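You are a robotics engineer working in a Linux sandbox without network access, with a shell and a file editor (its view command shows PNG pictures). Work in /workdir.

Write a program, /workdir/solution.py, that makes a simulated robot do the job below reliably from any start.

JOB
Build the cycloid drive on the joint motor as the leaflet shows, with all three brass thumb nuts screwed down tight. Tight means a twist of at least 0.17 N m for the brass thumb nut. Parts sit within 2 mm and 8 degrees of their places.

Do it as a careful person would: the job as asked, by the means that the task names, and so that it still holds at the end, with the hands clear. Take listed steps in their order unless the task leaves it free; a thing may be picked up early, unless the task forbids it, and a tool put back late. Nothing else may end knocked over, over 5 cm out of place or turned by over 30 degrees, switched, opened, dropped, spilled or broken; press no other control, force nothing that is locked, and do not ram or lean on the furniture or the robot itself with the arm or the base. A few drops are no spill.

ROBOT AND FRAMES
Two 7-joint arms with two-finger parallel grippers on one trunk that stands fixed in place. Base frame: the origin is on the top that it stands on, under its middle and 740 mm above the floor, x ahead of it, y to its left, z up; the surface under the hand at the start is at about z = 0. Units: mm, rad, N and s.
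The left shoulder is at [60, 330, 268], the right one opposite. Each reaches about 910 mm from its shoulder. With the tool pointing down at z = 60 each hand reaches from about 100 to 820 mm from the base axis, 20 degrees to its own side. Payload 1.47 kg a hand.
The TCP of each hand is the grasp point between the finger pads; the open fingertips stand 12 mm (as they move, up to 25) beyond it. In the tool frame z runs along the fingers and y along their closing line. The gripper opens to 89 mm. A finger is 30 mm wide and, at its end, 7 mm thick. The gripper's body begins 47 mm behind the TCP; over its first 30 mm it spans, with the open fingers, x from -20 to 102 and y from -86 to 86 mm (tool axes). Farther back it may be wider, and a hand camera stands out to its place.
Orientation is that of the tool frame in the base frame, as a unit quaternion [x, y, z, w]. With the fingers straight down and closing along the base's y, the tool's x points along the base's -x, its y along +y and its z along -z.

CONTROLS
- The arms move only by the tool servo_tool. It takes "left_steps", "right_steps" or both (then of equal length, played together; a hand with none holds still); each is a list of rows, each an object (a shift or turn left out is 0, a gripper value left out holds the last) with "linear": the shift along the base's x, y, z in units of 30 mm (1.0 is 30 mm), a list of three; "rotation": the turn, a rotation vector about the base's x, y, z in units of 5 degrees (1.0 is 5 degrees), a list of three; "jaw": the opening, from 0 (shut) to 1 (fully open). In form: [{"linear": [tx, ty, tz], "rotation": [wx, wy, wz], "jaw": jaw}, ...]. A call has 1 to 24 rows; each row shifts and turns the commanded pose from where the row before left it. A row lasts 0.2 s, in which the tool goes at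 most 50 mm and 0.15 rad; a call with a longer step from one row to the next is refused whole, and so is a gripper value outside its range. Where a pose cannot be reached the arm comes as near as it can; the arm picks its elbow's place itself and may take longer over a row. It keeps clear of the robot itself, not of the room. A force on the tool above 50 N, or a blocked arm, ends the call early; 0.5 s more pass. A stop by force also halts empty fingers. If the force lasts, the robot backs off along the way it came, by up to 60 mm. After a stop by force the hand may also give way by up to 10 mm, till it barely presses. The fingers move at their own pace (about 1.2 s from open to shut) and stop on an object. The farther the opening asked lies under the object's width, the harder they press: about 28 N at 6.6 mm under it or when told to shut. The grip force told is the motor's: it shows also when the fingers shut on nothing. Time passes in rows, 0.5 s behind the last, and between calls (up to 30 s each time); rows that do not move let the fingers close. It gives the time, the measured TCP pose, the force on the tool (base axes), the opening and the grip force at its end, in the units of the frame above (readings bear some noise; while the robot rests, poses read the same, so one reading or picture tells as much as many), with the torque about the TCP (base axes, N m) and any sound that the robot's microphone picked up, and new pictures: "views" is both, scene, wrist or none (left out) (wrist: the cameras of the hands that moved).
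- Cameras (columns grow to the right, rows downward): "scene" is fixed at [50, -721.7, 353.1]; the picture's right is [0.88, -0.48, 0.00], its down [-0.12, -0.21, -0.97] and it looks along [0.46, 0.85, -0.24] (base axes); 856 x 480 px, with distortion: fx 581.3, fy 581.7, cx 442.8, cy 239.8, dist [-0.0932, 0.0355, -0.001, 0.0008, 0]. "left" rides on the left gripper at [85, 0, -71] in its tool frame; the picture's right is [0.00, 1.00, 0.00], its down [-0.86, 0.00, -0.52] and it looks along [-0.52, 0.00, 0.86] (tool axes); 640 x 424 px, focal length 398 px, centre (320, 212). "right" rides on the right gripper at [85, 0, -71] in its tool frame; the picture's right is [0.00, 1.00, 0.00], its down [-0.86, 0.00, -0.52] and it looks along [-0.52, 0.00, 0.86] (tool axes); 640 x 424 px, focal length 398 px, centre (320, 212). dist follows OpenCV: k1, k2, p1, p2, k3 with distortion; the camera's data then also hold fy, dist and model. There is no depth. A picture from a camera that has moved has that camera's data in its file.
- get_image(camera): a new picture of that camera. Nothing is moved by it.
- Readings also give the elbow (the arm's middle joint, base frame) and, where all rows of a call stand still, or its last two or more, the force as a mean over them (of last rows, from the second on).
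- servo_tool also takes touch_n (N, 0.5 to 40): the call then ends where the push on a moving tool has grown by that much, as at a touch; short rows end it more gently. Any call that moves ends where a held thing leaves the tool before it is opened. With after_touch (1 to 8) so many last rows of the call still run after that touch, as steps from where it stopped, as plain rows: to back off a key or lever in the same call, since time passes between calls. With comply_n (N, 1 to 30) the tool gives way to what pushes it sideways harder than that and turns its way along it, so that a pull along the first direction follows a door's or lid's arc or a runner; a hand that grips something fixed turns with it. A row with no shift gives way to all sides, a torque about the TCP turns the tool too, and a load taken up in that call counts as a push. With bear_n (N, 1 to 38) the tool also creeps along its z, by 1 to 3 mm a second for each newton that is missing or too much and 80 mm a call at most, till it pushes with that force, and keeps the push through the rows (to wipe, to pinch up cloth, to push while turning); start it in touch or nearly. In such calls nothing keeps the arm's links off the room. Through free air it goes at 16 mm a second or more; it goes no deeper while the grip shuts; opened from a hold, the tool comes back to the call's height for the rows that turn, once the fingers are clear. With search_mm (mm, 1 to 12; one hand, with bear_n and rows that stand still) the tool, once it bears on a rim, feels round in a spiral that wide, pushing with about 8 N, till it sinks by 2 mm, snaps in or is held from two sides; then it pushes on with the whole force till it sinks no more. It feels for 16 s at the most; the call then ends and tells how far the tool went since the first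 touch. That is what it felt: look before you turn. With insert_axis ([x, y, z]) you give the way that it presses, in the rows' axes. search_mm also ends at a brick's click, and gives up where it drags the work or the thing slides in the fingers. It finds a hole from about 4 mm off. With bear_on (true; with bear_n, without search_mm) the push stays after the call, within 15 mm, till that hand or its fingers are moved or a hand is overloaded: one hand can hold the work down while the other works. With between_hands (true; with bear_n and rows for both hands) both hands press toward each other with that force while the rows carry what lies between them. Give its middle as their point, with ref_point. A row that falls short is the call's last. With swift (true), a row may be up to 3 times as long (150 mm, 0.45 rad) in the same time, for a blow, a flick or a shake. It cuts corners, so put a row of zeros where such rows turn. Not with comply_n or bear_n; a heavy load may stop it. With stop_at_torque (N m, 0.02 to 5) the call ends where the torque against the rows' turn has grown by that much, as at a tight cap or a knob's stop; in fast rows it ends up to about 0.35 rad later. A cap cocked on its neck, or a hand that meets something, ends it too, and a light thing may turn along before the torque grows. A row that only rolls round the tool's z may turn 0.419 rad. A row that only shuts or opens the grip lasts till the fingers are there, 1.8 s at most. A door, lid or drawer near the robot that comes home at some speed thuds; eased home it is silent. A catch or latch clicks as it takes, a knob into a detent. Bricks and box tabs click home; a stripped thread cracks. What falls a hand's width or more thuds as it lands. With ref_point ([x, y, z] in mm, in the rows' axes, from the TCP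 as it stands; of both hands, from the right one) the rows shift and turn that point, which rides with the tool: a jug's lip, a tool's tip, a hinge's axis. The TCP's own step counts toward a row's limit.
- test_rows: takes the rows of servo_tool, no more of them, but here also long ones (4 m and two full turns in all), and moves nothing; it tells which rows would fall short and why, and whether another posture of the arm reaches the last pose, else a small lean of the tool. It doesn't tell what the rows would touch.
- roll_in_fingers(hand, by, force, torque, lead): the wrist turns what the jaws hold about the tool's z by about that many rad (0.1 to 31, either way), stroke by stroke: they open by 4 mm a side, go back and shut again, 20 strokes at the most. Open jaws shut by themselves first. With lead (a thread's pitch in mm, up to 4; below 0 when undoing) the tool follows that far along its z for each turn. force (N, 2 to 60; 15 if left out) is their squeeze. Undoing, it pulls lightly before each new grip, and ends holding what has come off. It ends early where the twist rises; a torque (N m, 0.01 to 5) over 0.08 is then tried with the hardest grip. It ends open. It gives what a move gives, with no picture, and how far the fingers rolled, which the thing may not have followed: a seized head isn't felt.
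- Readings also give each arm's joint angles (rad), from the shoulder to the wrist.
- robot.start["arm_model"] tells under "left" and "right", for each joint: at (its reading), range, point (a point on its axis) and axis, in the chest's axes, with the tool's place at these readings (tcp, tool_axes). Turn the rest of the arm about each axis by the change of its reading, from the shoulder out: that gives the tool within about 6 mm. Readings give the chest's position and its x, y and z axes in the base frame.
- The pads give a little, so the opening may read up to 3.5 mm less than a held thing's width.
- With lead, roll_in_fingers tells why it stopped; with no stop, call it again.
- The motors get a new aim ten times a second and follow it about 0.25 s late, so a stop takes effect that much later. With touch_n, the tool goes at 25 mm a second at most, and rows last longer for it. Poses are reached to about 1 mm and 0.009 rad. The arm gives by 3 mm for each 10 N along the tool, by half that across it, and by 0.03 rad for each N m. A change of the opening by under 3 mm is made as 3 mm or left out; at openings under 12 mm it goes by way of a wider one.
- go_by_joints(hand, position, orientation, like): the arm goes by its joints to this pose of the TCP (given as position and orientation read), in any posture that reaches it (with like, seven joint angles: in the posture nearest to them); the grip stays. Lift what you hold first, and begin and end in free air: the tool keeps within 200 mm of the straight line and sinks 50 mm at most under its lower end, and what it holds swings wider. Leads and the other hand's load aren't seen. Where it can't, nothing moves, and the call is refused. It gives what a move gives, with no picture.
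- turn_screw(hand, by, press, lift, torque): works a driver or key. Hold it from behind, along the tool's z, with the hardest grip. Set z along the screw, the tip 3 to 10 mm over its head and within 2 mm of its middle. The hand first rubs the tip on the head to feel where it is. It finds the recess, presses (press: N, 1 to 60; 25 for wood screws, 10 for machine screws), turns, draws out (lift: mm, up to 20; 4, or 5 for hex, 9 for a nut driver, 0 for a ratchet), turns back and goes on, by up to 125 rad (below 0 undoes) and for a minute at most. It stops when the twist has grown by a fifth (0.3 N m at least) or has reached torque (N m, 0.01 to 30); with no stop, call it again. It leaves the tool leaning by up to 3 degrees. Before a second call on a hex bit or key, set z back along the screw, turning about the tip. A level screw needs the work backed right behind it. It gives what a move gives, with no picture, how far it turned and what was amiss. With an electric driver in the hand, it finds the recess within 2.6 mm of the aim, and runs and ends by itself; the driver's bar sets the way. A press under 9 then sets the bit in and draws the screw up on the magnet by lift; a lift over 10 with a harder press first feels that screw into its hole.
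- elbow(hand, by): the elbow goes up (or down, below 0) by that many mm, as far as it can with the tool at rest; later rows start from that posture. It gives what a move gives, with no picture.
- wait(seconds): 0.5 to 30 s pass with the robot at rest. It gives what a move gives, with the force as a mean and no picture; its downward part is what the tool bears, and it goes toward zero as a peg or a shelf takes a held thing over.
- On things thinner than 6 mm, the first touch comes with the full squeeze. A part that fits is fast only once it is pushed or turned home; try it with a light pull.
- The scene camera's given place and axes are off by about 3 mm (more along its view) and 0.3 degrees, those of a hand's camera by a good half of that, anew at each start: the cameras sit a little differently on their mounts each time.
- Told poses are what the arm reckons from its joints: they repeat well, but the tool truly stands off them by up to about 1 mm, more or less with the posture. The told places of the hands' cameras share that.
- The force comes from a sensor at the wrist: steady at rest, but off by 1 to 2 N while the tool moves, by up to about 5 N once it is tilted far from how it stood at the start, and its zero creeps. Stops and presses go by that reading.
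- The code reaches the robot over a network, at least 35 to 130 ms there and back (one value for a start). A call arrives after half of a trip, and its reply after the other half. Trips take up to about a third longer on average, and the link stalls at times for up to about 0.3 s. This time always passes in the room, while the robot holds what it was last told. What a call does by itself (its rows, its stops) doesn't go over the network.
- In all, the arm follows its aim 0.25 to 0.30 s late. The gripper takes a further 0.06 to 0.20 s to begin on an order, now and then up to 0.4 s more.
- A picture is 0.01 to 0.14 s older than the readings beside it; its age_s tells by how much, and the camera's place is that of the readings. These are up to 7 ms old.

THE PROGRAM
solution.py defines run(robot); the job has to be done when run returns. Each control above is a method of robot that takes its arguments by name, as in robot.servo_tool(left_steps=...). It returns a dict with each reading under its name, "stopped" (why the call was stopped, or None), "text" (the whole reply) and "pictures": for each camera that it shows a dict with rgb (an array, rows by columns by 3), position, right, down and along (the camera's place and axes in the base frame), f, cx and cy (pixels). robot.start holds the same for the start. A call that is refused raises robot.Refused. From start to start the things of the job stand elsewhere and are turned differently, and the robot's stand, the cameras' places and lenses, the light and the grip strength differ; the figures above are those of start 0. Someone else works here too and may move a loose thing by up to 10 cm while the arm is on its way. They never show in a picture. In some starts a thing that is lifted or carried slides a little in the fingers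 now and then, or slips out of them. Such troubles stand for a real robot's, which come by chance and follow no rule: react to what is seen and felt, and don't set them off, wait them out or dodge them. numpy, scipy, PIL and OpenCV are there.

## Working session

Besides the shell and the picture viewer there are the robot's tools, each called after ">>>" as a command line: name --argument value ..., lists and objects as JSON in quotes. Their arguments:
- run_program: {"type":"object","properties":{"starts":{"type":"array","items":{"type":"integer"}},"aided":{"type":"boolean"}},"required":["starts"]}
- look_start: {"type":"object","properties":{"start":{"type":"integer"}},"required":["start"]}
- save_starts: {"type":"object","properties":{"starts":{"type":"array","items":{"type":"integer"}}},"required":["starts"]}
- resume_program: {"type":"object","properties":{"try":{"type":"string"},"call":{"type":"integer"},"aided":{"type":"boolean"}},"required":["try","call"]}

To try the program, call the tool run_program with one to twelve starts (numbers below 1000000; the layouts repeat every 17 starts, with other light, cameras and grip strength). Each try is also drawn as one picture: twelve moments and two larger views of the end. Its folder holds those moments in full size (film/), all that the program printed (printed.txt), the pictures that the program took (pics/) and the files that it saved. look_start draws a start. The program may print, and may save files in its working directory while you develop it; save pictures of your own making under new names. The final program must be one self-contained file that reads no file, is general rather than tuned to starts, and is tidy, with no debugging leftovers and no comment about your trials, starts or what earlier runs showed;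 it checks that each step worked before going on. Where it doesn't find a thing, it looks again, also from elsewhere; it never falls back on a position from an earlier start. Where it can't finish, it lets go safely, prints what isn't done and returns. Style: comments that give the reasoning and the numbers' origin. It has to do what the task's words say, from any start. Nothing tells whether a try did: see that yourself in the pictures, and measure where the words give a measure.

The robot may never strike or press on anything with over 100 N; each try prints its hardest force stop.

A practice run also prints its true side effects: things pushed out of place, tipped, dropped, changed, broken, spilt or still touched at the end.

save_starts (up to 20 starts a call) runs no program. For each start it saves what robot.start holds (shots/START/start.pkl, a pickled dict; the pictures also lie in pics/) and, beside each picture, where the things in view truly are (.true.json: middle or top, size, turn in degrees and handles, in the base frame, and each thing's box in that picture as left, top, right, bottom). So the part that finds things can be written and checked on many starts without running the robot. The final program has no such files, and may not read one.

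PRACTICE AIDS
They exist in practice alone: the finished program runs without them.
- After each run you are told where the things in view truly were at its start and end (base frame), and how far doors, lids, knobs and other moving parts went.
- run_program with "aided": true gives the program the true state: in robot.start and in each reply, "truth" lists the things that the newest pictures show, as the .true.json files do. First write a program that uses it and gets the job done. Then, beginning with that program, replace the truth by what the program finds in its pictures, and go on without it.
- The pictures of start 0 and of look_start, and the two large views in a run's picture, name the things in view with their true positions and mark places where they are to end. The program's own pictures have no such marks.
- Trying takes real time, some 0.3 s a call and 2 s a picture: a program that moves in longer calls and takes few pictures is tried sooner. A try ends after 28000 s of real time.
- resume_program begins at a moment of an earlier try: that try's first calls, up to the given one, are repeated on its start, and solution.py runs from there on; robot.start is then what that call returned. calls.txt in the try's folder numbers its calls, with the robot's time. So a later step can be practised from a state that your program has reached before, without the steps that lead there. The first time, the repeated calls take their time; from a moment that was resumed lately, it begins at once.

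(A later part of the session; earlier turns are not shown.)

```bash
cd /workdir/dev; cat p1_base.py p2_view.py p3_shapes.py
```

```text
"""Builds the cycloid drive on the joint motor, in the leaflet's order.

The hand cameras survey the table and are calibrated on the motor. Each part is looked at from close by, gripped,
measured in the fingers, lowered by touch and checked in a picture. Lengths are in mm, angles in rad; the sizes of the
parts and of the gripper were measured in the hand cameras' pictures.
"""
import re
from collections import namedtuple
from contextlib import suppress
from functools import lru_cache
from itertools import chain, cycle, islice, product

import cv2
import numpy as np
from scipy.spatial.transform import Rotation

TURN = 2 * np.pi


class Trouble(Exception):
    """A step went wrong in a way that the program can't mend."""


class Missed(Exception):
    """A part is not where it was thought to be, so the table has to be looked over again."""


def unit(angle):
    return np.stack([np.cos(angle), np.sin(angle)], -1)


def bearing(vector):
    return np.arctan2(vector[1], vector[0])


def wrap(angle, period=TURN):
    return (angle + period / 2) % period - period / 2


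def spin(vector):
    return Rotation.from_rotvec(vector).as_matrix()


def lattice(*axes):
    return np.stack(np.meshgrid(*axes, indexing='ij'), -1)


def attitude(yaw, lean=0., twist=0.):
    """Axes turned by twist about z, then leant by lifting the side that x points to, then turned by yaw."""
    return Rotation.from_euler('ZYZ', [yaw, -lean, twist]).as_matrix()


def placed(points, pose):
    """Where the points of a thing are when it stands at the pose (x, y, z, yaw[, lean[, twist]])."""
    return points @ attitude(*pose[3:]).T + pose[:3]


def pose_of(place, axes):
    yaw, lean = bearing(-axes[:, 2]), np.arccos(np.clip(axes[2, 2], -1, 1))
    return np.r_[place, yaw, lean, bearing(axes[:, 0] @ attitude(yaw, lean))]


def drum(x, y, radius, bottom, top):
    """Points round an upright cylinder."""
    angle, z = lattice(np.arange(16) * TURN / 16, np.linspace(bottom, top, 5)).reshape(-1, 2).T
    return np.c_[[x, y] + radius * unit(angle), z]


def gap(points, cylinders):
    """The least distance of the points from the upright cylinders (x, y, radius, bottom, top), up to 50 mm."""
    x, y, radius, bottom, top = np.reshape(cylinders, (-1, 5)).T
    aside = np.hypot(points[:, :1] - x, points[:, 1:2] - y) - radius
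    return np.maximum(aside, np.maximum(points[:, 2:] - top, bottom - points[:, 2:])).min(initial=50)


# ---------------------------------------------------------------- the robot's build

SHOULDER = {'left': np.array([60., 330.]), 'right': np.array([60., -330.])}
FULL_OPENING = 89.

# Upright cylinders (x, y, radius, bottom, top): the arms' feet, columns and shoulders, the trunk and its bracket.
ROBOT = [(*at, *size) for at in SHOULDER.values() for size in ((64, 0, 12), (50, 0, 200), (70, 200, 340))] \
    + [(0, 0, 47, 0, 60), (0, 0, 40, 60, 400), (45, 0, 30, 75, 115)]

# The hand frame is the tool frame turned over: x points to the camera's side and z up the wrist.
FLIP = np.diag([1., -1., -1.])
# The camera's nominal place and axes (right, down, along) in the hand frame; calibration finds what it is off by.
CAMERA_PLACE = np.array([85., 0., 71.])
CAMERA_AXES = np.array([[0, -1, 0], [-.856, 0, .517], [-.517, 0, -.856]]).T
# Boxes (x0, x1, y0, y1, z0, z1) in the hand frame. A finger's count y from its pad and z from its tip:
# the plate, the rib on its back, the knuckle and the links.
FINGER = [(-15, 15, 0, 7, 0, 43), (-7.5, 7.5, 7, 14.5, 7.5, 43), (-16, 16, 0, 31, 43, 56), (-17, 17, 0, 55, 56, 95)]
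BODY = [(-25, 32, -54, 54, 43, 150), (-56, -25, -35, 35, 78, 118), (30, 103, -24, 24, 56, 85),
        (103, 116, -24, 24, 70, 97), (-40, 40, -40, 40, 150, 280)]


def tip_reach(opening):
    """How far the fingertips stand beyond the TCP; the fingers swing back as they open."""
    return np.interp(opening, [30, 45, 60, 89], [25.1, 23.7, 21, 12.3])


def tip_depth(opening, lean):
    """How far the lowest corner of the fingertips lies under the TCP."""
    return tip_reach(opening) * np.cos(lean) + 15 * abs(np.sin(lean))


def finger_boxes(opening):
    return [(x0, x1, *sorted(side * (opening / 2 + np.array([y0, y1]))), z0 - tip_reach(opening), z1 - tip_reach(opening))
            for x0, x1, y0, y1, z0, z1 in FINGER for side in (-1, 1)]


@lru_cache
def hand_points(opening):
    """Points on the hand's surface: close together on the fingers, which pass between pins, sparse elsewhere."""
    points = []
    for box in finger_boxes(opening) + BODY:
        low, high = np.array(box[::2], float), np.array(box[1::2], float)
        counts = np.ceil((high - low) / ([3.5, 3.5, 10] if low[2] < 10 else 18)).astype(int) + 1
        block = lattice(*map(np.linspace, low, high, counts)).reshape(-1, 3)
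        points.append(block[((block == low) | (block == high)).any(1)])
    return np.concatenate(points)


# ---------------------------------------------------------------- pictures

class View:
    """A picture of a hand camera, scaled so that the grey table reads 1 in all three colours."""

    def __init__(self, picture, place, axes, opening, mount):
        rgb = picture['rgb'].astype(np.float32)
        plain = (np.ptp(rgb, axis=2) < .25 * rgb.max(2)) & (rgb.min(2) > 30)
        grey = np.median(rgb[plain][::7], 0) if plain.mean() > .02 else rgb.mean() + 1
        self.image = cv2.GaussianBlur(rgb / grey, (0, 0), .6)
        self.focal, self.centre = picture['f'], np.array([picture['cx'], picture['cy']]) - .5
        self.hand = place, axes
        self.remount(mount)
        self.free = np.zeros(rgb.shape[:2], np.uint8)
        self.free[3:-3, 3:-3] = 1
        for box in finger_boxes(opening)[:6]:
            self.block(place + lattice(box[:2], box[2:4], box[4:]).reshape(-1, 3) @ axes.T, self.free)

    def remount(self, mount):
        """mount: how far the camera is off its nominal place, in its own axes (mm, mrad)."""
        place, axes = self.hand
        self.eye = place + axes @ (CAMERA_PLACE + CAMERA_AXES @ mount[:3])
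        self.axes = axes @ CAMERA_AXES @ spin(mount[3:] / 1000)

    def in_hand(self):
        """Goes over to the hand frame, in which a held part stands still."""
        place, axes = self.hand
        self.eye, self.axes = (self.eye - place) @ axes, axes.T @ self.axes
        return self

    def project(self, points):
        seen = (points - self.eye) @ self.axes
        return seen[..., :2] / np.maximum(seen[..., 2:], 1.) * self.focal + self.centre

    def ground(self, pixels, z):
        rays = np.c_[(pixels - self.centre) / self.focal, np.ones(len(pixels))] @ self.axes.T
        return self.eye + rays * (z - self.eye[2]) / np.minimum(rays[:, 2:], -.05)

    def block(self, corners, mask):
        """Clears from the mask what lies behind the convex body with these corners."""
        corners = corners[(corners - self.eye) @ self.axes[:, 2] > 15]
        if len(corners) > 2:
            cv2.fillConvexPoly(mask, cv2.convexHull(self.project(corners).round().astype(np.int32)), 0)

    def warmth(self):
        """About 0.5 on bronze, brass and orange, 0 on grey, -0.5 on blue, whatever the shade."""
        return (self.image[..., 0] - self.image[..., 2]) / (self.image.sum(2) + .25)

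    def hued(self, least, most):
        """Mask of the strongly coloured pixels with a hue between these (degrees)."""
        hue, saturation, value = cv2.split(cv2.cvtColor(self.image, cv2.COLOR_RGB2HSV))
        return (hue > least) & (hue < most) & (saturation > .5) & (value > .25)


def sample(image, pixels):
    flat = pixels.reshape(-1, 2).astype(np.float32)
    rows = np.resize(flat, (len(flat) // 1024 + 1, 1024, 2))  # remap takes no very long rows
    values = cv2.remap(image, rows, None, cv2.INTER_LINEAR)
    return values.reshape(-1, *image.shape[2:])[:len(flat)].reshape(*pixels.shape[:-1], *image.shape[2:])


# ---------------------------------------------------------------- shapes, and fitting them to pictures

# How the inner side of an edge differs from the outer: weights of red, green and blue, and whether the sign is known.
WARM, BLUE, RED = (1, 0, -1, 1), (-1, 0, 1, 1), (1, -1, 0, 1)
DARK, LIGHT, STEEL = (-.33, -.33, -.33, 1), (.33, .33, .33, 1), (.33, .33, .33, 0)

PINS = 40 * unit(np.arange(8) * TURN / 8)
POSTS = 63 * unit(np.arange(3) * TURN / 3)
HUB_PINS = 21 * unit(np.arange(7) * TURN / 7)
ECCENTRIC = 3.


def edges(points, outward, look, rise=0., along=None):
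    """One row for each point of an edge: its place, the way out of the body, the edge's direction and its look."""
    outward = np.c_[outward, np.full(len(points), rise)]
    along = np.cross([0, 0, 1], outward) if along is None else np.broadcast_to(along, points.shape)
    return np.c_[points, outward, along, np.tile(look, (len(points), 1))]


def curve_normals(curve):
    step = np.roll(curve, -1, 0) - np.roll(curve, 1, 0)
    return step[:, ::-1] * [1, -1] / np.linalg.norm(step, axis=1)[:, None]


def outline(curve, bottom, top, look, eye, ends=slice(None)):
    """Silhouette of a prism on an anticlockwise curve: the rims where just one of wall and end face shows."""
    curve, outward, rows = curve[ends], curve_normals(curve)[ends], []
    facing = ((eye[:2] - curve) * outward).sum(1) > 0
    for z, rise in ((bottom, -1), (top, 1)):
        rim = facing != ((eye[2] - z) * rise > 0)
        rows.append(edges(np.c_[curve, np.full(len(curve), z)], outward, look, rise / 2)[rim])
    return np.concatenate(rows)


def circle(radius, centre=(0, 0)):
    return centre + radius * unit(np.linspace(0, TURN, int(12 + 2.5 * abs(radius)), endpoint=False))


def ring(radius, z, look, eye, up=True):
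    """A circle on a face that looks up, or down if not up or at z = 0. With a radius below 0 the look lies outside it."""
    curve = circle(radius)
    rows = edges(np.c_[curve, np.full(len(curve), z)], curve / radius, look)
    return rows[:len(rows) if (eye[2] - z) * (1 if z and up else -1) > .2 * np.hypot(*eye[:2]) else 0]


def flanks(centre, radius, bottom, top, look, eye):
    """The two straight edges of a cylinder's silhouette; none where it is seen nearly end on."""
    to_eye = eye[:2] - centre
    distance = np.hypot(*to_eye)
    count = int((top - bottom) / 2.5 + 2) if distance > radius + .15 * abs(eye[2] - top) else 0
    outward = unit(bearing(to_eye) + np.repeat([-1, 1], count) * np.arccos(min(radius / distance, 1)))
    return edges(np.c_[centre + radius * outward, np.tile(np.linspace(bottom, top, count), 2)], outward, look, along=[0, 0, 1])


def barrel(radius, bottom, top, look, eye, centre=(0, 0)):
    """The whole silhouette of a cylinder."""
    return np.r_[outline(circle(radius, centre), bottom, top, look, eye), flanks(centre, radius, bottom + 1, top - 1, look, eye)]


def unhidden(rows, eye, cylinders):
    """Those edge points that none of the cylinders (x, y, radius, bottom, top) hides."""
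    rows, (x, y, radius, bottom, top) = np.concatenate(rows), np.array(cylinders, float).T
    start = rows[:, None, :3] + .8 * rows[:, None, 3:6] + .002 * (eye - rows[:, None, :3])
    ray, offset = eye - start, np.c_[x, y] - start[..., :2]
    enter, leave = np.sort([(z - start[..., 2]) / (ray[..., 2] + 1e-9) for z in (bottom, top)], 0).clip(0, 1)
    nearest = np.clip((offset * ray[..., :2]).sum(2) / (ray[..., :2] ** 2).sum(2), enter, leave)
    miss = np.linalg.norm(offset - nearest[..., None] * ray[..., :2], axis=2)
    return rows[~((leave > enter) & (miss < radius)).any(1)]


def motor_shape(eye):
    side = np.c_[np.full(28, 75.), np.linspace(-71, 71, 28)]
    plate = np.concatenate([side @ spin([0, 0, k * TURN / 4])[:2, :2].T for k in range(4)])
    deck = outline(circle(72), 38, 45.3, LIGHT, eye)
    behind = deck[:, :3] + (deck[:, :3] - eye) * (4 - deck[:, 2:3]) / (deck[:, 2:3] - eye[2])
    beyond = abs(behind[:, :2]).max(1) - 75
    deck[beyond > 0, 9:] = STEEL
    rows = [outline(plate, 0, 4, DARK, eye), deck[abs(beyond) > 3]]
    rows += [flanks(pin, 3, 48, 59, STEEL, eye) for pin in PINS] + [flanks(post, 6, 48, 67, STEEL, eye) for post in POSTS]
    return unhidden(rows, eye, [(0, 0, 72, 38, 45.3), (0, 0, 9, 46, 77)] + [(*pin, 3, 46, 63) for pin in PINS]
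                    + [(*post, 6, 46, 71) for post in POSTS] + [(*post, 3, 71, 89) for post in POSTS])


def cam_shape(eye):
    """The flanks and the near half of the top's rim; the foot is lost in its own shadow."""
    rim = ring(6.4, 59.3, LIGHT, eye)
    return np.r_[flanks((0, 0), 6.4, 47, 59, STEEL, eye), rim[rim[:, :2] @ eye[:2] > 0]]


def roller_shape(eye):
    return np.concatenate([barrel(6.7, .7, 13.2, WARM, eye)] + [ring(3.9, z, DARK, eye) for z in (0, 14)])


def nut_shape(eye):
    """Against the knurled head behind it, the collar shows only by the near half of its rim."""
    head, rim = (0, 0, 11.4, 4, 12.5), ring(8.4, 0, LIGHT, eye)
    rows = [barrel(11.45, 4.8, 12.9, WARM, eye), unhidden([barrel(8.4, .5, 4, WARM, eye)], -eye, [head]), rim[rim[:, :2] @ eye[:2] > 0]]
    return unhidden(rows + [ring(3.5, z, DARK, eye) for z in (0, 13)], eye, [head, (0, 0, 8.2, .5, 5)])


def bearing_shape(eye, radius, height, seal, colour):
    return np.concatenate([barrel(radius - .2, .6, height - .8, STEEL, eye)]
                          + [ring(rim, z, colour, eye) for rim in (-seal[0], seal[1]) for z in (0, height)])


def small_bearing_shape(eye):
    return bearing_shape(eye, 11, 14, (8, 9.6), RED)


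def large_bearing_shape(eye):
    return bearing_shape(eye, 18.5, 10, (14.3, 16.3), BLUE)


def lobes():
    """The cycloid that runs round eight rollers of radius 7 on the pin circle, with a lobe along x."""
    angle = np.linspace(0, TURN, 140, endpoint=False)
    path = 40 * unit(angle) + ECCENTRIC * unit(8 * angle)
    normal = 40 * unit(angle) + 8 * ECCENTRIC * unit(8 * angle)
    return path - 7.65 * normal / np.linalg.norm(normal, axis=1)[:, None]


def disc_shape(eye):
    """The lobes, the rim of the boss on top and, from below, the bore."""
    rows = [outline(lobes(), 0, 7.7, WARM, eye), ring(14.5, 18, STEEL, eye), ring(11.2, 0, DARK, eye)]
    return unhidden(rows, eye, [(0, 0, 14.8, 8, 18)])


def hub_shape(eye):
    rows = [barrel(26.8, 16, 20.5, STEEL, eye), ring(26.4, 21, STEEL, eye), ring(11, 50, STEEL, eye)]
    if eye[2] > .7 * np.hypot(*eye[:2]):
        rows += [flanks((0, 0), 12, 24, 47, STEEL, eye)] + [barrel(2.5, .6, 17, DARK, eye, pin) for pin in HUB_PINS]
    else:  # toppled: the pins are left out, as their turn is not known
        rows += [barrel(12, 21, 49.5, STEEL, eye), ring(26.4, 16, STEEL, eye, up=False)]
    return unhidden(rows, eye, [(0, 0, 26.8, 15.5, 20.9), (0, 0, 11.8, 21, 49.5)])


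def cover_shape(eye):
    along = np.linspace(28, 61, 14)
    edge = np.c_[along, np.interp(along, [28, 63], [14.7, 10.2])]
    arm = np.r_[edge * [1, -1], [63, 0] + 10.2 * unit(np.linspace(-1.4, 1.4, 13)), edge[::-1]]
    rows = [outline(arm @ attitude(k * TURN / 3)[:2, :2].T, 0, 6, BLUE, eye, slice(1, -1)) for k in range(3)]
    return np.r_[unhidden(rows, eye, [(0, 0, 24.3, 0, 18)]), ring(24.3, 18, STEEL, eye), ring(18.9, 18, STEEL, eye)]


def sighted(view, shape, pose):
    """The shape's edge points that the view shows: place on the thing, pixel, outward normal in the picture, look."""
    rows = shape((view.eye - pose[:3]) @ attitude(*pose[3:]))
    pixels, out, ahead = (view.project(placed(rows[:, :3] + shift, pose)) for shift in (0, .2 * rows[:, 3:6], .2 * rows[:, 6:9]))
    normals = (ahead - pixels)[:, ::-1] * [1, -1]
    normals *= np.sign((normals * (out - pixels)).sum(1))[:, None] / (np.linalg.norm(normals, axis=1)[:, None] + 1e-9)
    shown = (sample(view.free, pixels + 3 * normals) > 0) & (sample(view.free, pixels - 3 * normals) > 0)
    return rows[shown, :3], pixels[shown], normals[shown], rows[shown, 9:]


def contrast(view, pixels, normals, looks, span=1.):
    """How well the step across each pixel fits its look. The last axis but one of pixels runs over the edge points."""
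    step = ((sample(view.image, pixels - span * normals) - sample(view.image, pixels + span * normals)) * looks[:, :3]).sum(-1)
    return np.where(looks[:, 3] > 0, step, abs(step))


def nearest_edges(view, pixels, normals, looks, reach):
    """Distance along the normals to the best edge within reach (px), and its strength; 0 where there is none."""
    offsets = np.arange(-reach - .5, reach + .6, .5)
    steps = contrast(view, pixels + offsets[:, None, None] * normals, normals, looks)
    best = steps.argmax(0)
    middle = np.clip(best, 1, len(offsets) - 2)
    before, peak, after = (steps[middle + k, np.arange(len(best))] for k in (-1, 0, 1))
    shift = offsets[middle] + .25 * np.clip((before - after) / np.minimum(before - 2 * peak + after, -1e-6), -1, 1)
    return shift, np.where(best == middle, peak, 0)


FAINT = .02  # the least step that counts as an edge: a few times the grain of a blurred picture


def search(views, shape, poses, reach, depth=0., step=1.):
    """That one of the poses, shifted by up to reach sideways and depth in z, at which the shape's edges show best."""
    side = np.arange(-reach, reach + step / 2, step)
    shifts, found = lattice(side, side, np.arange(-depth, depth + 1, 2 * step)).reshape(-1, 1, 3), []
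    for pose in poses:
        scores = 0
        for view in views:
            points, _, normals, looks = sighted(view, shape, pose)
            if len(points):
                span = max(1.5, .7 * step * view.focal / np.linalg.norm(view.eye - pose[:3]))
                steps = contrast(view, view.project(placed(points, pose) + shifts), normals, looks, span)
                scores = scores + np.tanh(steps / (5 * FAINT)).sum(1) / (len(points) + 10)
        found.append((np.max(scores), *(pose[:3] + shifts[np.argmax(scores), 0]), *pose[3:]))
    return np.array(max(found)[1:])


def settle(views, shape, values, spread, arrange, reaches):
    """Robust least squares on the edges. arrange(values) sets the views up and gives the pose; spread is the prior.

    Blur makes a body look a little larger or smaller all round. That swell is fitted too, or it would pass for nearness.
    """
    first = values = np.r_[values, 0.]
    prior = np.r_[spread, .7] ** -2.
    for reach in reaches:
        pose = arrange(values[:-1])
        sights = [sighted(view, shape, pose) for view in views]
        shift, strength = np.concatenate([nearest_edges(view, *sight[1:], reach) for view, sight in zip(views, sights)], 1)
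        shift -= values[-1]
        slopes = []
        for nudge in np.diag(np.minimum(spread, .01)):
            pose = arrange(values[:-1] + nudge)
            slopes.append(np.concatenate([((view.project(placed(points, pose)) - pixels) * normals).sum(1)
                                          for view, (points, pixels, normals, _) in zip(views, sights)]) / nudge.sum())
        slopes = np.array(slopes + [np.ones(len(shift))])
        # Neighbouring points err alike, so they count as fewer than they are.
        weight = np.clip(strength / FAINT - 1, 0, 2) / (1 + (shift / (.35 * reach)) ** 2) * 2 / np.sqrt(len(shift) + 4)
        values = values + np.linalg.solve((slopes * weight) @ slopes.T + np.diag(prior),
                                          (slopes * weight) @ shift + (first - values) * prior)
    arrange(values[:-1])
    return values[:-1], ((strength > 2 * FAINT) & (abs(shift) < 1.2)).sum() / (len(shift) + 5)


def calibrate(views, motor):
    """The motor's pose and the camera's true mount, from views all round the motor."""
    def arrange(values):
        for view in views:
            view.remount(values[4:])
        return values[:4]

    spread = np.array([10, 10, .001, .1, 2, 2, 2, 3, 3, 3])
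    values, share = settle(views, motor_shape, np.r_[motor, np.zeros(6)], spread, arrange, (16, 12, 9, 7, 5, 4, 3, 3, 2, 2, 2, 2))
    return values[:4], values[4:], share


def find_cam(views, motor):
    """The direction in which the cam stands off the motor's axis, in the motor's frame."""
    def pose(angle):
        return np.r_[placed(np.r_[ECCENTRIC * unit(angle[0]), 0], motor), 0]

    tries = [settle(views, cam_shape, np.array([angle]), np.array([.5]), pose, (3, 3, 2, 2)) for angle in np.arange(12) * TURN / 12]
    return max(tries, key=lambda result: result[1])[0][0]


# ---------------------------------------------------------------- parts

# shape: its edges; solids: cylinders that hold it; width and grip: the diameter and height at which it is gripped;
# ledge: the top of what is wider below that; period: the turn after which it looks the same; entry and seat: the
# height of its underside where it first has to fit and where it rests; rests: the leans at which it lies still.
Kind = namedtuple('Kind', 'shape solids width grip ledge period entry seat rests')
COVER_SOLIDS = [(0, 0, 24.5, 0, 18), (0, 0, 29, 0, 6)] \
    + [(*(post * at / 63), radius, 0, 6) for post in POSTS for at, radius in ((32, 16), (48, 13.5), (63, 10.5))]
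EITHER_END = (0, TURN / 4)  # rollers and bearings are the same both ways up
KINDS = {
    'roller': Kind(roller_shape, [(0, 0, 7, 0, 14)], 14, 7, 0, 0, 63, 46, EITHER_END),
    'small bearing': Kind(small_bearing_shape, [(0, 0, 11, 0, 14)], 22, 7, 0, 0, 60, 46, EITHER_END),
    'disc': Kind(disc_shape, [(0, 0, 36, 0, 8), (0, 0, 15, 0, 18)], 30, 14, 8, TURN / 7, 60, 46, (0, np.pi)),
    'hub': Kind(hub_shape, [(0, 0, 27, 0, 21), (0, 0, 12, 0, 50)], 24, 36, 21, TURN / 7, 64, 48, (0, 2.05, np.pi)),
    'large bearing': Kind(large_bearing_shape, [(0, 0, 18.5, 0, 10)], 37, 5, 0, 0, 98, 69, EITHER_END),
    'cover': Kind(cover_shape, COVER_SOLIDS, 49, 12.5, 6, TURN / 3, 89, 71, (0,)),
    'nut': Kind(nut_shape, [(0, 0, 11.75, 4.5, 13), (0, 0, 8.5, 0, 4.5)], 23.5, 7.5, 0, 0, 89, 82.3, (0, TURN / 4, np.pi)),
}
# Width and height of the grip on a part that has turned over: its wide flange is then in the way of the usual one.
FLANGES = {'hub': (54, 18.5), 'disc': (68, 4)}
PLATE_SOLIDS = [(x, y, 16, 0, 6) for x, y in product(range(-60, 61, 15), repeat=2) if 60 in (abs(x), abs(y))] \
    + [(x, y, 8, 0, 7) for x, y in product((-68, 68), repeat=2)]
MOTOR_SOLIDS = PLATE_SOLIDS + [(0, 0, 72, 0, 46), (0, 0, 3, 46, 77)] \
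    + [(*pin, 3, 46, 63) for pin in PINS] + [(*post, radius, 46, top) for post in POSTS for radius, top in ((6, 71), (3, 89))]


def solids_at(solids, pose):
    solids = np.array(solids, float)
    base = placed(solids[:, [0, 1, 3]], pose)
    return np.c_[base[:, :2], solids[:, 2], base[:, 2], solids[:, 4] + pose[2]]


class Part:
    """A part at a pose of its underside's middle. One that is astray may lie on top of something, and askew."""

    def __init__(self, name, place, axes, astray=False):
        self.name, self.kind, self.astray = name, KINDS[name], astray
        self.place, self.axes, self.pose = place, axes, pose_of(place, axes)
        self.middle, self.length = place + self.kind.grip * axes[:, 2], max(solid[4] for solid in self.kind.solids)
        self.width, grip = FLANGES[name] if name in FLANGES and self.pose[4] > .6 else (self.kind.width, self.kind.grip)
        self.handle = place + grip * axes[:, 2]  # what the fingers take between them
        self.heading, self.views = bearing(axes[:, 0]), []  # close views of it, as long as nothing has touched it
        self.tilt = min(self.pose[4], np.pi - self.pose[4]) if self.kind.rests is EITHER_END else self.pose[4]
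        self.lying = abs(axes[2, 2]) < .8

    @classmethod
    def resting(cls, name, spot, yaw=0., lean=0., astray=False):
        """The part with its middle over the spot and its lowest point at the spot's height."""
        part = cls(name, np.zeros(3), attitude(yaw, lean))
        return cls(name, spot - np.r_[part.middle[:2], part.bottom()], part.axes, astray)

    def moved(self, place, axes):
        return Part(self.name, place + axes @ self.place, axes @ self.axes, self.astray)

    def gripped(self, place, axes):
        """The part in the frame of a hand with this place and these axes, once the pads have squared and centred it."""
        turn = attitude(wrap(bearing(axes[:, 1]) - self.pose[3], TURN / 4) * self.lying)
        return self.moved(-self.middle, np.eye(3)).moved((self.middle - place) @ axes * [1, 0, 1], axes.T @ turn)

    def points(self):
        return np.concatenate([drum(*solid) for solid in self.kind.solids]) @ self.axes.T + self.place

    def bottom(self):
        return self.points()[:, 2].min()

    def solids(self):
        if self.pose[4] < .05:
            return solids_at(self.kind.solids, self.pose)
        points = self.points()
        return [(*self.middle[:2], np.linalg.norm((points - self.middle)[:, :2], axis=1).max(), *np.sort(points[:, 2])[[0, -1]])]

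    def fitted(self, views, spread):
        """The part as it lies on its edges, and the share of the edges that bear it out.

        spread: how far it may be off along x, y and z, in tilt and in its turn about z.
        """
        def arrange(values):
            turn = spin(values[3:])
            return pose_of(self.middle + values[:3] + turn @ (self.place - self.middle), turn @ self.axes)

        spread = np.maximum(spread, 1e-4)[[0, 1, 2, 3, 3, 4]]
        values, share = settle(views, self.kind.shape, np.zeros(6), spread, arrange, (4, 4, 3, 3, 2, 2, 2))
        pose = arrange(values)
        return Part(self.name, pose[:3], attitude(*pose[3:]), self.astray), share

    def located(self, views, reach, spread, depth=0., turns=(0,)):
        """As fitted, after a search among these turns about the upright through its middle. A wide one is made twice."""
        poses = [pose_of(self.middle + turn @ (self.place - self.middle), turn @ self.axes) for turn in map(attitude, turns)]
        pose = search(views, self.kind.shape, poses, reach, depth, max(reach / 9, 1))
        part, share = Part(self.name, pose[:3], attitude(*pose[3:]), self.astray).fitted(views, spread)
        return (part, share) if reach <= 9 else part.located(views, 4, spread, min(depth, 4), (-.15, 0, .15))

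    def identified(self, views, reach):
        """As located, for the one of its ways of resting that fits best. A part that fell may lie in any of them."""
        guesses, spot = [(self, (0,))], np.r_[self.middle[:2], self.bottom() * self.astray]
        reach *= 2.5 if self.name == 'hub' and reach > 4 else 1  # toppled, its middle lies well off that of its outline
        depth, spread = (6, (3, 3, 4, .1, .1)) if self.astray else (0, (3, 3, .4, 0, .1))
        for lean in self.kind.rests:
            # On its side a roller looks much the same a quarter turn on, so each quarter gets a fit of its own.
            groups = [np.arange(0, self.kind.period + .01, .05)] if lean in (0, np.pi) else np.arange(24).reshape(4, 6) * TURN / 24
            guesses += [(Part.resting(self.name, spot, 0, lean, self.astray), turns) for turns in groups]
        results = [guess.located(views, reach, spread, depth, turns) for guess, turns in guesses]
        return max(results, key=lambda result: result[1] + .08 * (abs(result[0].tilt - self.tilt) < .3))  # in doubt, as thought
```

```bash
cd /workdir/dev; cat p4_survey.py p5_arm.py
```

```text
# ---------------------------------------------------------------- finding things on the table

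CELL = 2.
TABLE = lattice(np.arange(20, 760, CELL), np.arange(-540, 640, CELL))
LEAFLET_SLOPE = np.tan(np.radians(64))
WALL, RIG = 600, -440  # y from the motor of the wall on the left and of another job's rig on the right


def flatten(view, layer, z):
    """The layer as seen from above on the level z, on the cells of TABLE."""
    lens = np.c_[np.eye(3, 2) * view.focal, np.r_[view.centre, 1]]
    mapping = lens @ view.axes.T @ np.c_[[0, CELL, 0], [CELL, 0, 0], np.r_[TABLE[0, 0], z] - view.eye]
    return cv2.warpPerspective(layer.astype(np.float32), mapping, TABLE.shape[1::-1], flags=cv2.WARP_INVERSE_MAP | cv2.INTER_LINEAR)


def annulus(inner, outer, order=0):
    steps = np.arange(-int(outer / CELL) - 1, int(outer / CELL) + 2) * CELL
    offset = steps[:, None] + 1j * steps
    weight = np.clip(np.minimum(abs(offset) - inner, outer - abs(offset)) / CELL + .5, 0, 1)
    return weight / weight.sum() * np.exp(1j * order * np.angle(offset))


def ring_mean(flat, inner, outer):
    return cv2.filter2D(flat, -1, annulus(inner, outer).real)


def roundness(view, radius, z):
    """Near 1 where a circle of edges, light or dark, runs round a cell."""
    along_x, along_y = np.gradient(flatten(view, np.log(view.image.mean(2) + .1), z))
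    doubled = (along_x + 1j * along_y) ** 2 / (along_x ** 2 + along_y ** 2 + .03 ** 2)
    kernel = annulus(radius - 1, radius + 1, 2)
    return cv2.filter2D(doubled.real, -1, kernel.real) + cv2.filter2D(doubled.imag, -1, kernel.imag)


def best_cell(scores, masks):
    """The cell with the best mean over the views that show it; lone views count less."""
    slack = np.ones((3, 3), np.uint8)  # the views agree to about one cell
    total = sum(cv2.dilate(score, slack) * mask for score, mask in zip(scores, masks))
    mean = cv2.GaussianBlur(total / (sum(masks) + .5), (0, 0), 1)
    return TABLE.reshape(-1, 2)[mean.argmax()], mean.max()


def find_motor(views):
    """The motor shows as a round deck over a black plate."""
    scores = [roundness(view, 72, 45) + ring_mean(flatten(view, view.image.mean(2) < .35, 4), 70, 90) for view in views]
    return best_cell(scores, [ring_mean(flatten(view, view.free, 45), 0, 72) ** 2 for view in views])


def find_leaflet(views, motor):
    """Pose of the middle of the leaflet's front edge, by its two lower rows: pictures with blank paper between."""
    marks = np.array([(100, 30, 1), (100, 50, 1), (-75, 45, .5), (-120, 45, .5), (-97, 22, .5), (-97, 65, .5),
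                      (175, 45, -1), (20, 45, -1), (-25, 45, -1), (-170, 45, -1)]
                     + [(across, 115, 1) for across in (-150, -50, 50, 150)]
                     + [(across, 125, -1) for across in (-195, -100, -8, 107)])  # across, height, inked or blank
    points = np.c_[marks[:, 1] / LEAFLET_SLOPE, marks[:, :2]]
    yaws = np.radians(np.arange(-12, 13, 2))
    places = lattice(np.arange(160, 320, 4), np.arange(-200, 200, 4), [0]).reshape(-1, 1, 1, 3) + [*motor[:2], 0]
    points = places + np.array([placed(points, [0, 0, 0, yaw]) for yaw in yaws])
    ink = seen = 0
    for view in views:
        mask = view.free.copy()
        view.block(drum(*motor[:2], 110, 0, 50), mask)
        darkest = view.image.min(2)
        paper = cv2.morphologyEx(darkest, cv2.MORPH_CLOSE, np.ones((91, 91)))
        layer = cv2.GaussianBlur(np.clip(2 * (1 - darkest / (paper + .01)), 0, 1), (0, 0), 4)
        both = sample(np.dstack([layer * mask, mask]).astype(np.float32), view.project(points))
        ink, seen = ink + both[..., 0], seen + both[..., 1]
    score = ((ink + .1) / (seen + .3)) @ marks[:, 2] / 8
    i, j = np.unravel_index(score.argmax(), score.shape)
    return np.r_[places[i, 0, 0], yaws[j]]


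def leaflet_points(pose):
    """The leaflet is an A3 sheet, 420 mm wide, that leans back over its own foot to a height of 265 mm."""
    across, z, back = lattice(np.linspace(-214, 214, 15), np.linspace(0, 265, 12), [0, 1]).reshape(-1, 3).T
    return placed(np.c_[np.where(back, 195 - z * 60 / 265, z / LEAFLET_SLOPE - 3), across, z], pose)


def fixed_solids(motor, cam, leaflet):
    """Cylinders for all that stays: the robot, the motor, the leaflet as a flight of steps, the wall and the rig."""
    steps = [(back + 32, across, 40, 0, min((back + 22) * LEAFLET_SLOPE, 267))
             for back in range(0, 133, 22) for across in np.linspace(-190, 190, 11)]
    room = [(motor[0], motor[1] + WALL + 5000, 5000, 0, 2000), (motor[0] + 110, motor[1] + RIG - 200, 200, 0, 130)]
    whole = MOTOR_SOLIDS + [(*ECCENTRIC * unit(cam), 6.5, 46, 60)]
    return np.concatenate([ROBOT, solids_at(whole, motor), solids_at(steps, leaflet), room])


def mask_without(view, bodies):
    """Mask of the pixels that show none of these convex bodies, nor the robot."""
    mask = view.free.copy()
    for body in bodies + [drum(*cylinder) for cylinder in ROBOT]:
        view.block(body, mask)
    return mask


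def motor_bodies(motor):
    plate = placed(lattice([-76, 76], [-76, 76], [0, 4]).reshape(-1, 3), motor)
    return [plate, drum(*motor[:2], 74, 0, 46), drum(*motor[:2], 72, 46, 98)]


def seal(view, look, radius, z):
    """How much more of its colour the ring of a bearing's seal has than the steel inside and outside it."""
    flat = flatten(view, view.image @ np.float32(look[:3]) / (view.image.sum(2) + .5), z)
    steel = np.maximum(ring_mean(flat, 0, radius - 3), ring_mean(flat, radius + 3, radius + 6))
    return ring_mean(flat, radius - 1, radius + 1) - steel


def colour(view, mask, hues, inner, outer, beyond, z):
    """How much more of these hues the ring between two radii has than the table beyond a third."""
    flat = flatten(view, view.hued(*hues) * mask, z)
    return ring_mean(flat, inner, outer) - ring_mean(flat, beyond, beyond + 4)


# How much each cell looks like a part that rests at the height z; about 1 where it is in plain view. In the scaled
# pictures bronze has a hue of 32 to 37 degrees, brass 39 to 46, the disc 13 to 27 and the cover 211 to 225.
LIKENESS = {
    'cover': lambda view, mask, z: 1.3 * colour(view, mask, (200, 240), 19, 28, 60, z + 8),
    'disc': lambda view, mask, z: 1.2 * colour(view, mask, (8, 28), 14, 33, 40, z + 6),
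    'nut': lambda view, mask, z: 1.2 * colour(view, mask, (37, 55), 5, 12, 19, z + 10),
    'roller': lambda view, mask, z: 1.3 * colour(view, mask, (27, 42), 0, 7, 14, z + 7),
    'large bearing': lambda view, mask, z:
        roundness(view, 18.5, z + 7) + roundness(view, 12, z + 10) + 5 * seal(view, BLUE, 15.2, z + 10),
    'hub': lambda view, mask, z: roundness(view, 27, z + 21) + roundness(view, 12, z + 50),
    'small bearing': lambda view, mask, z:
        roundness(view, 11, z + 9) + roundness(view, 6.5, z + 14) + 5 * seal(view, RED, 8.8, z + 14),
}
BARE_STEEL = ('hub', 'large bearing', 'small bearing')  # known by round edges alone, which other things half match


def likeliest(name, views, masks, zone, z):
    """(quality, x, y, z) of the place in the zone that looks most like the part. Only at its true height do views agree."""
    _, _, radius, _, top = KINDS[name].solids[0]
    shown = [ring_mean(flatten(view, mask, z + top), 0, radius) ** 4 * zone for view, mask in zip(views, masks)]
    place, quality = best_cell([LIKENESS[name](view, mask, z) for view, mask in zip(views, masks)], shown)
    return quality, *place, z


def mask_out(part, views, masks):
    """The views disagree by about 2 mm, so that much more is masked."""
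    for (view, mask), (x, y, radius, bottom, top) in product(zip(views, masks), part.solids()):
        view.block(drum(x, y, radius + 2, bottom, top), mask)


# ---------------------------------------------------------------- moving an arm

PARKED = {'left': np.array([400., 340, 360, 0, 0]), 'right': np.array([400., -340, 360, 0, 0])}
# Joint angles near the parked poses. An arm keeps its posture from there on; the left elbow has to lean in, off the wall.
POSTURE = {'left': [-1., -.7, .7, 2.1, .4, 1.6, -.45], 'right': [0, -.48, 0, 2.19, 0, 1.42, 0]}


class Arm:
    """One arm. A pose is (x, y, z, yaw, lean) of its hand frame, with the yaw not wrapped: joint 7 has its ends."""

    def __init__(self, robot, side):
        self.robot, self.side, self.shoulder = robot, side, SHOULDER[side]
        self.model, self.chest = robot.start['arm_model'][side], robot.start['chest position']
        self.mount, self.motor = np.zeros(6), None
        self.held, self.span = None, 0.  # the part in the hand frame, and the opening at which it is held
        self.yaw, self.usual_swing = 0., None
        self.read(robot.start, anew=True)

    def read(self, reply, anew=False):
        """Takes in a reply; anew, rows count from where the tool stands. Gives why the call stopped, or None."""
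        stopped = reply['stopped']
        self.place = np.array(reply[self.side + '_position'], float)
        self.axes = Rotation.from_quat(reply[self.side + '_orientation']).as_matrix() @ FLIP
        self.opening, self.elbow = reply[self.side + '_gripper_width'], np.array(reply[self.side + '_elbow'])
        self.joints = np.array(reply[self.side + '_joint angles'])
        self.yaw += wrap(bearing(self.axes[:, 1]) - TURN / 4 - self.yaw)
        lost = self.held and (self.opening < self.span - 3 or 'left the tool' in (stopped or ''))
        if anew or stopped or lost:
            self.aim = self.place, self.axes
        if lost:
            self.held = None
            raise Missed
        return stopped

    def outward(self, place):
        """The yaw that puts the camera on the far side from the shoulder: the middle of joint 7's range."""
        return bearing(place[:2] - self.shoulder)

    def across(self, place):
        """How far the place lies on the other arm's side."""
        return max(-place[1] * np.sign(self.shoulder[1]), 0)

    def wrist_range(self, pose):
        """How far the wrist, 250 mm behind the TCP, is from the shoulder's axis."""
        return np.hypot(*(pose[:2] - 250 * np.sin(pose[4]) * unit(pose[3]) - self.shoulder))

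    def spans(self, pose):
        """Closer in, the elbow is bent to its end and the arm flips over to get there; farther out, it is straight."""
        return 210 < self.wrist_range(pose) < 690

    def pose(self):
        place, axes = self.aim
        return np.r_[place, self.yaw + wrap(bearing(axes[:, 1]) - TURN / 4 - self.yaw), np.arctan2(axes[2, 0], axes[2, 2])]

    def arc(self, start, goal, step):
        """Poses from start to goal that swing round the shoulder, so that the arm never folds up on the way."""
        first, last = (np.r_[np.hypot(*(pose[:2] - self.shoulder)), self.outward(pose), pose[2:]] for pose in (start, goal))
        change = last - first
        length = np.linalg.norm(change[:3] * [1, max(first[0], last[0]), 1])
        count = int(np.ceil(max(length / step, np.hypot(*change[3:]) / .125, 1)))  # a row may turn 0.15 rad
        way = first + np.arange(1, count + 1)[:, None] / count * change
        return list(np.c_[self.shoulder + way[:, :1] * unit(way[:, 1]), way[:, 2:]])

    def through(self, stops, step):
        return [pose for start, goal in zip([self.pose(), *stops], stops) for pose in self.arc(start, goal, step)]

    def rows(self, frames):
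        return [{'linear': list((place - before) / 30),
                 'rotation': list(Rotation.from_matrix(axes @ turned.T).as_rotvec(degrees=True) / 5)}
                for (before, turned), (place, axes) in zip([self.aim, *frames], frames)]

    def reaches(self, way, then):
        """Whether the arm can follow the way and then take these poses. The test takes 24 rows, so the way is thinned out."""
        poses = way[::-1][::len(way) // (24 - len(then)) + 1][::-1] + list(then)
        rows = self.rows([(pose[:3], attitude(*pose[3:])) for pose in poses])
        return 'every row is in reach' in self.robot.test_rows(**{self.side + '_steps': rows})['text']

    def forecast(self, poses):
        """The joint angles and the elbow's place at each pose.

        The arm turns its joints as little as it can, so its way is foreseen by the pseudo-inverse of its model.
        """
        joints = self.joints
        for pose in np.repeat(poses, 2, 0):  # two Newton steps to each, damped near singular postures
            axes = np.r_[self.model['axis'], self.model['tool_axes']]
            points = np.r_[self.model['point'], [self.model['tcp']]] + self.chest
            for k, turn in reversed(list(enumerate(spin(axes[:7] * (joints - self.model['at'])[:, None])))):
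                axes[k:], points[k:] = axes[k:] @ turn.T, (points[k:] - points[k]) @ turn.T + points[k]
            turn = Rotation.from_matrix(attitude(*pose[3:]) @ FLIP @ axes[7:]).as_rotvec()
            # Folded up, the arm raises its elbow to keep the forearm off the shoulder: this sum stays under 3.16 rad.
            folding = np.array([0, 0, np.sign(joints[2]) / 4, 1, 0, 0, 0])
            excess = max(folding @ joints - 3.16, 0)
            slopes = np.c_[np.cross(axes[:7], points[7] - points[:7]) / 300, axes[:7], 3 * folding * (excess > 0)]
            wanted = np.r_[(pose[:3] - points[7]) / 300, turn, -3 * excess]  # 300 mm count as 1 rad
            joints = joints + slopes @ np.linalg.solve(slopes.T @ slopes + .003 * np.eye(7), wanted)
            yield joints, points[3]

    def safe_stretch(self, poses, most_y):
        """How many of the poses can be taken on this forecast; 0 if they are not safe.

        The elbow has to stay under most_y, and no joint may meet its end: there the elbow would jump round. From an
        upright upper arm it may come out on either side, by some 20 mm a pose, so it gets more room and only 4 poses.
        """
        (low, high), doubt, count = np.transpose(self.model['range']) + [[.06], [-.06]], 0, len(poses)
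        high[3] = np.inf  # the elbow's own joint is kept from its end by the raising
        for k, (joints, elbow) in enumerate(self.forecast(poses)):
            if abs(joints[1]) < .2:
                doubt, count = 80, min(count, k // 2 + 4)
            beyond = abs(joints - joints.clip(low, high)) > abs(self.joints - self.joints.clip(low, high)) + .01
            if beyond.any() or elbow[1] > max(most_y - doubt, self.elbow[1] + 5):
                return 0
        return count

    def play(self, frames, opening=None, **options):
        """Moves through (place, axes) frames. Gives why it stopped on the way, or None."""
        for first in range(0, len(frames), 24):
            rows = self.rows(frames[first:first + 24])
            if opening is not None:
                rows[0]['jaw'] = opening / FULL_OPENING
            self.aim = frames[first + len(rows) - 1]
            stopped = self.read(self.robot.servo_tool(**{self.side + '_steps': rows}, **options))
            if stopped or np.linalg.norm(self.place - self.aim[0]) > 5:
                self.aim = self.place, self.axes
                return stopped or 'the arm fell short'
        return None

    def go(self, stops, opening=None, step=40., **options):
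        return self.play([(pose[:3], attitude(*pose[3:])) for pose in self.through(stops, step)], opening, **options)

    def shift(self, by, turn=(0, 0, 0), step=20., **options):
        """A straight move from the commanded pose. A last row that stands still lets the arm settle."""
        count = int(np.ceil(max(np.linalg.norm(by) / step, np.linalg.norm(turn) / .1, 1)))
        return self.play([(self.aim[0] + share * np.array(by), spin(share * np.array(turn)) @ self.aim[1])
                          for share in np.minimum(np.arange(1, count + 2) / count, 1)], **options)

    def home_in(self, goal):
        """The arm reaches poses in steps of about 1 mm and 0.01 rad. This takes the step that is nearest the goal."""
        for _ in range(3):
            off, turn = goal[:3] - self.place, Rotation.from_matrix(attitude(*goal[3:]) @ self.axes.T).as_rotvec()
            if abs(off[:2]).max() < .6 and abs(turn).max() < .007:
                return
            self.shift(np.round(off * .9), turn * (abs(turn) > .006))

    def swing(self):
        """How far the elbow stands beside the upright plane through shoulder and hand."""
        return (self.elbow[:2] - self.shoulder) @ unit(self.outward(self.place) + TURN / 4)

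    def swung_out(self):
        """The elbow can creep round over many moves."""
        return self.usual_swing is None or abs(self.swing() - self.usual_swing) > 30

    def take_posture(self):
        """Goes by the joints to the parked pose; where the arm finds no way there, by way of a place near it."""
        goal = PARKED[self.side]
        orientation = Rotation.from_matrix(attitude(*goal[3:]) @ FLIP).as_quat()
        for place in goal[:3] + [(0, 0, 0), (0, 0, 60), (60, -goal[1] / 4, 0), (0, -goal[1] / 4, 60)]:
            with suppress(self.robot.Refused):
                reply = self.robot.go_by_joints(hand=self.side, position=list(place), orientation=list(orientation),
                                                like=POSTURE[self.side])
                self.yaw = goal[3]
                if self.read(reply, anew=True) or np.any(place != goal[:3]) and self.go([goal]):
                    break
                self.usual_swing = self.swing()
                return
        raise Trouble(f'the {self.side} arm found no way back')

    def jaws(self, opening):
        self.held = None
        self.read(self.robot.servo_tool(**{self.side + '_steps': [{'jaw': opening / FULL_OPENING}]}))

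    def look(self):
        """A picture bears no readings, so they are taken just before it, with the arm at rest."""
        self.read(self.robot.wait(seconds=.5))
        picture = self.robot.get_image(camera=self.side)['pictures'][self.side]
        return View(picture, self.place, self.axes, self.opening, self.mount)
```

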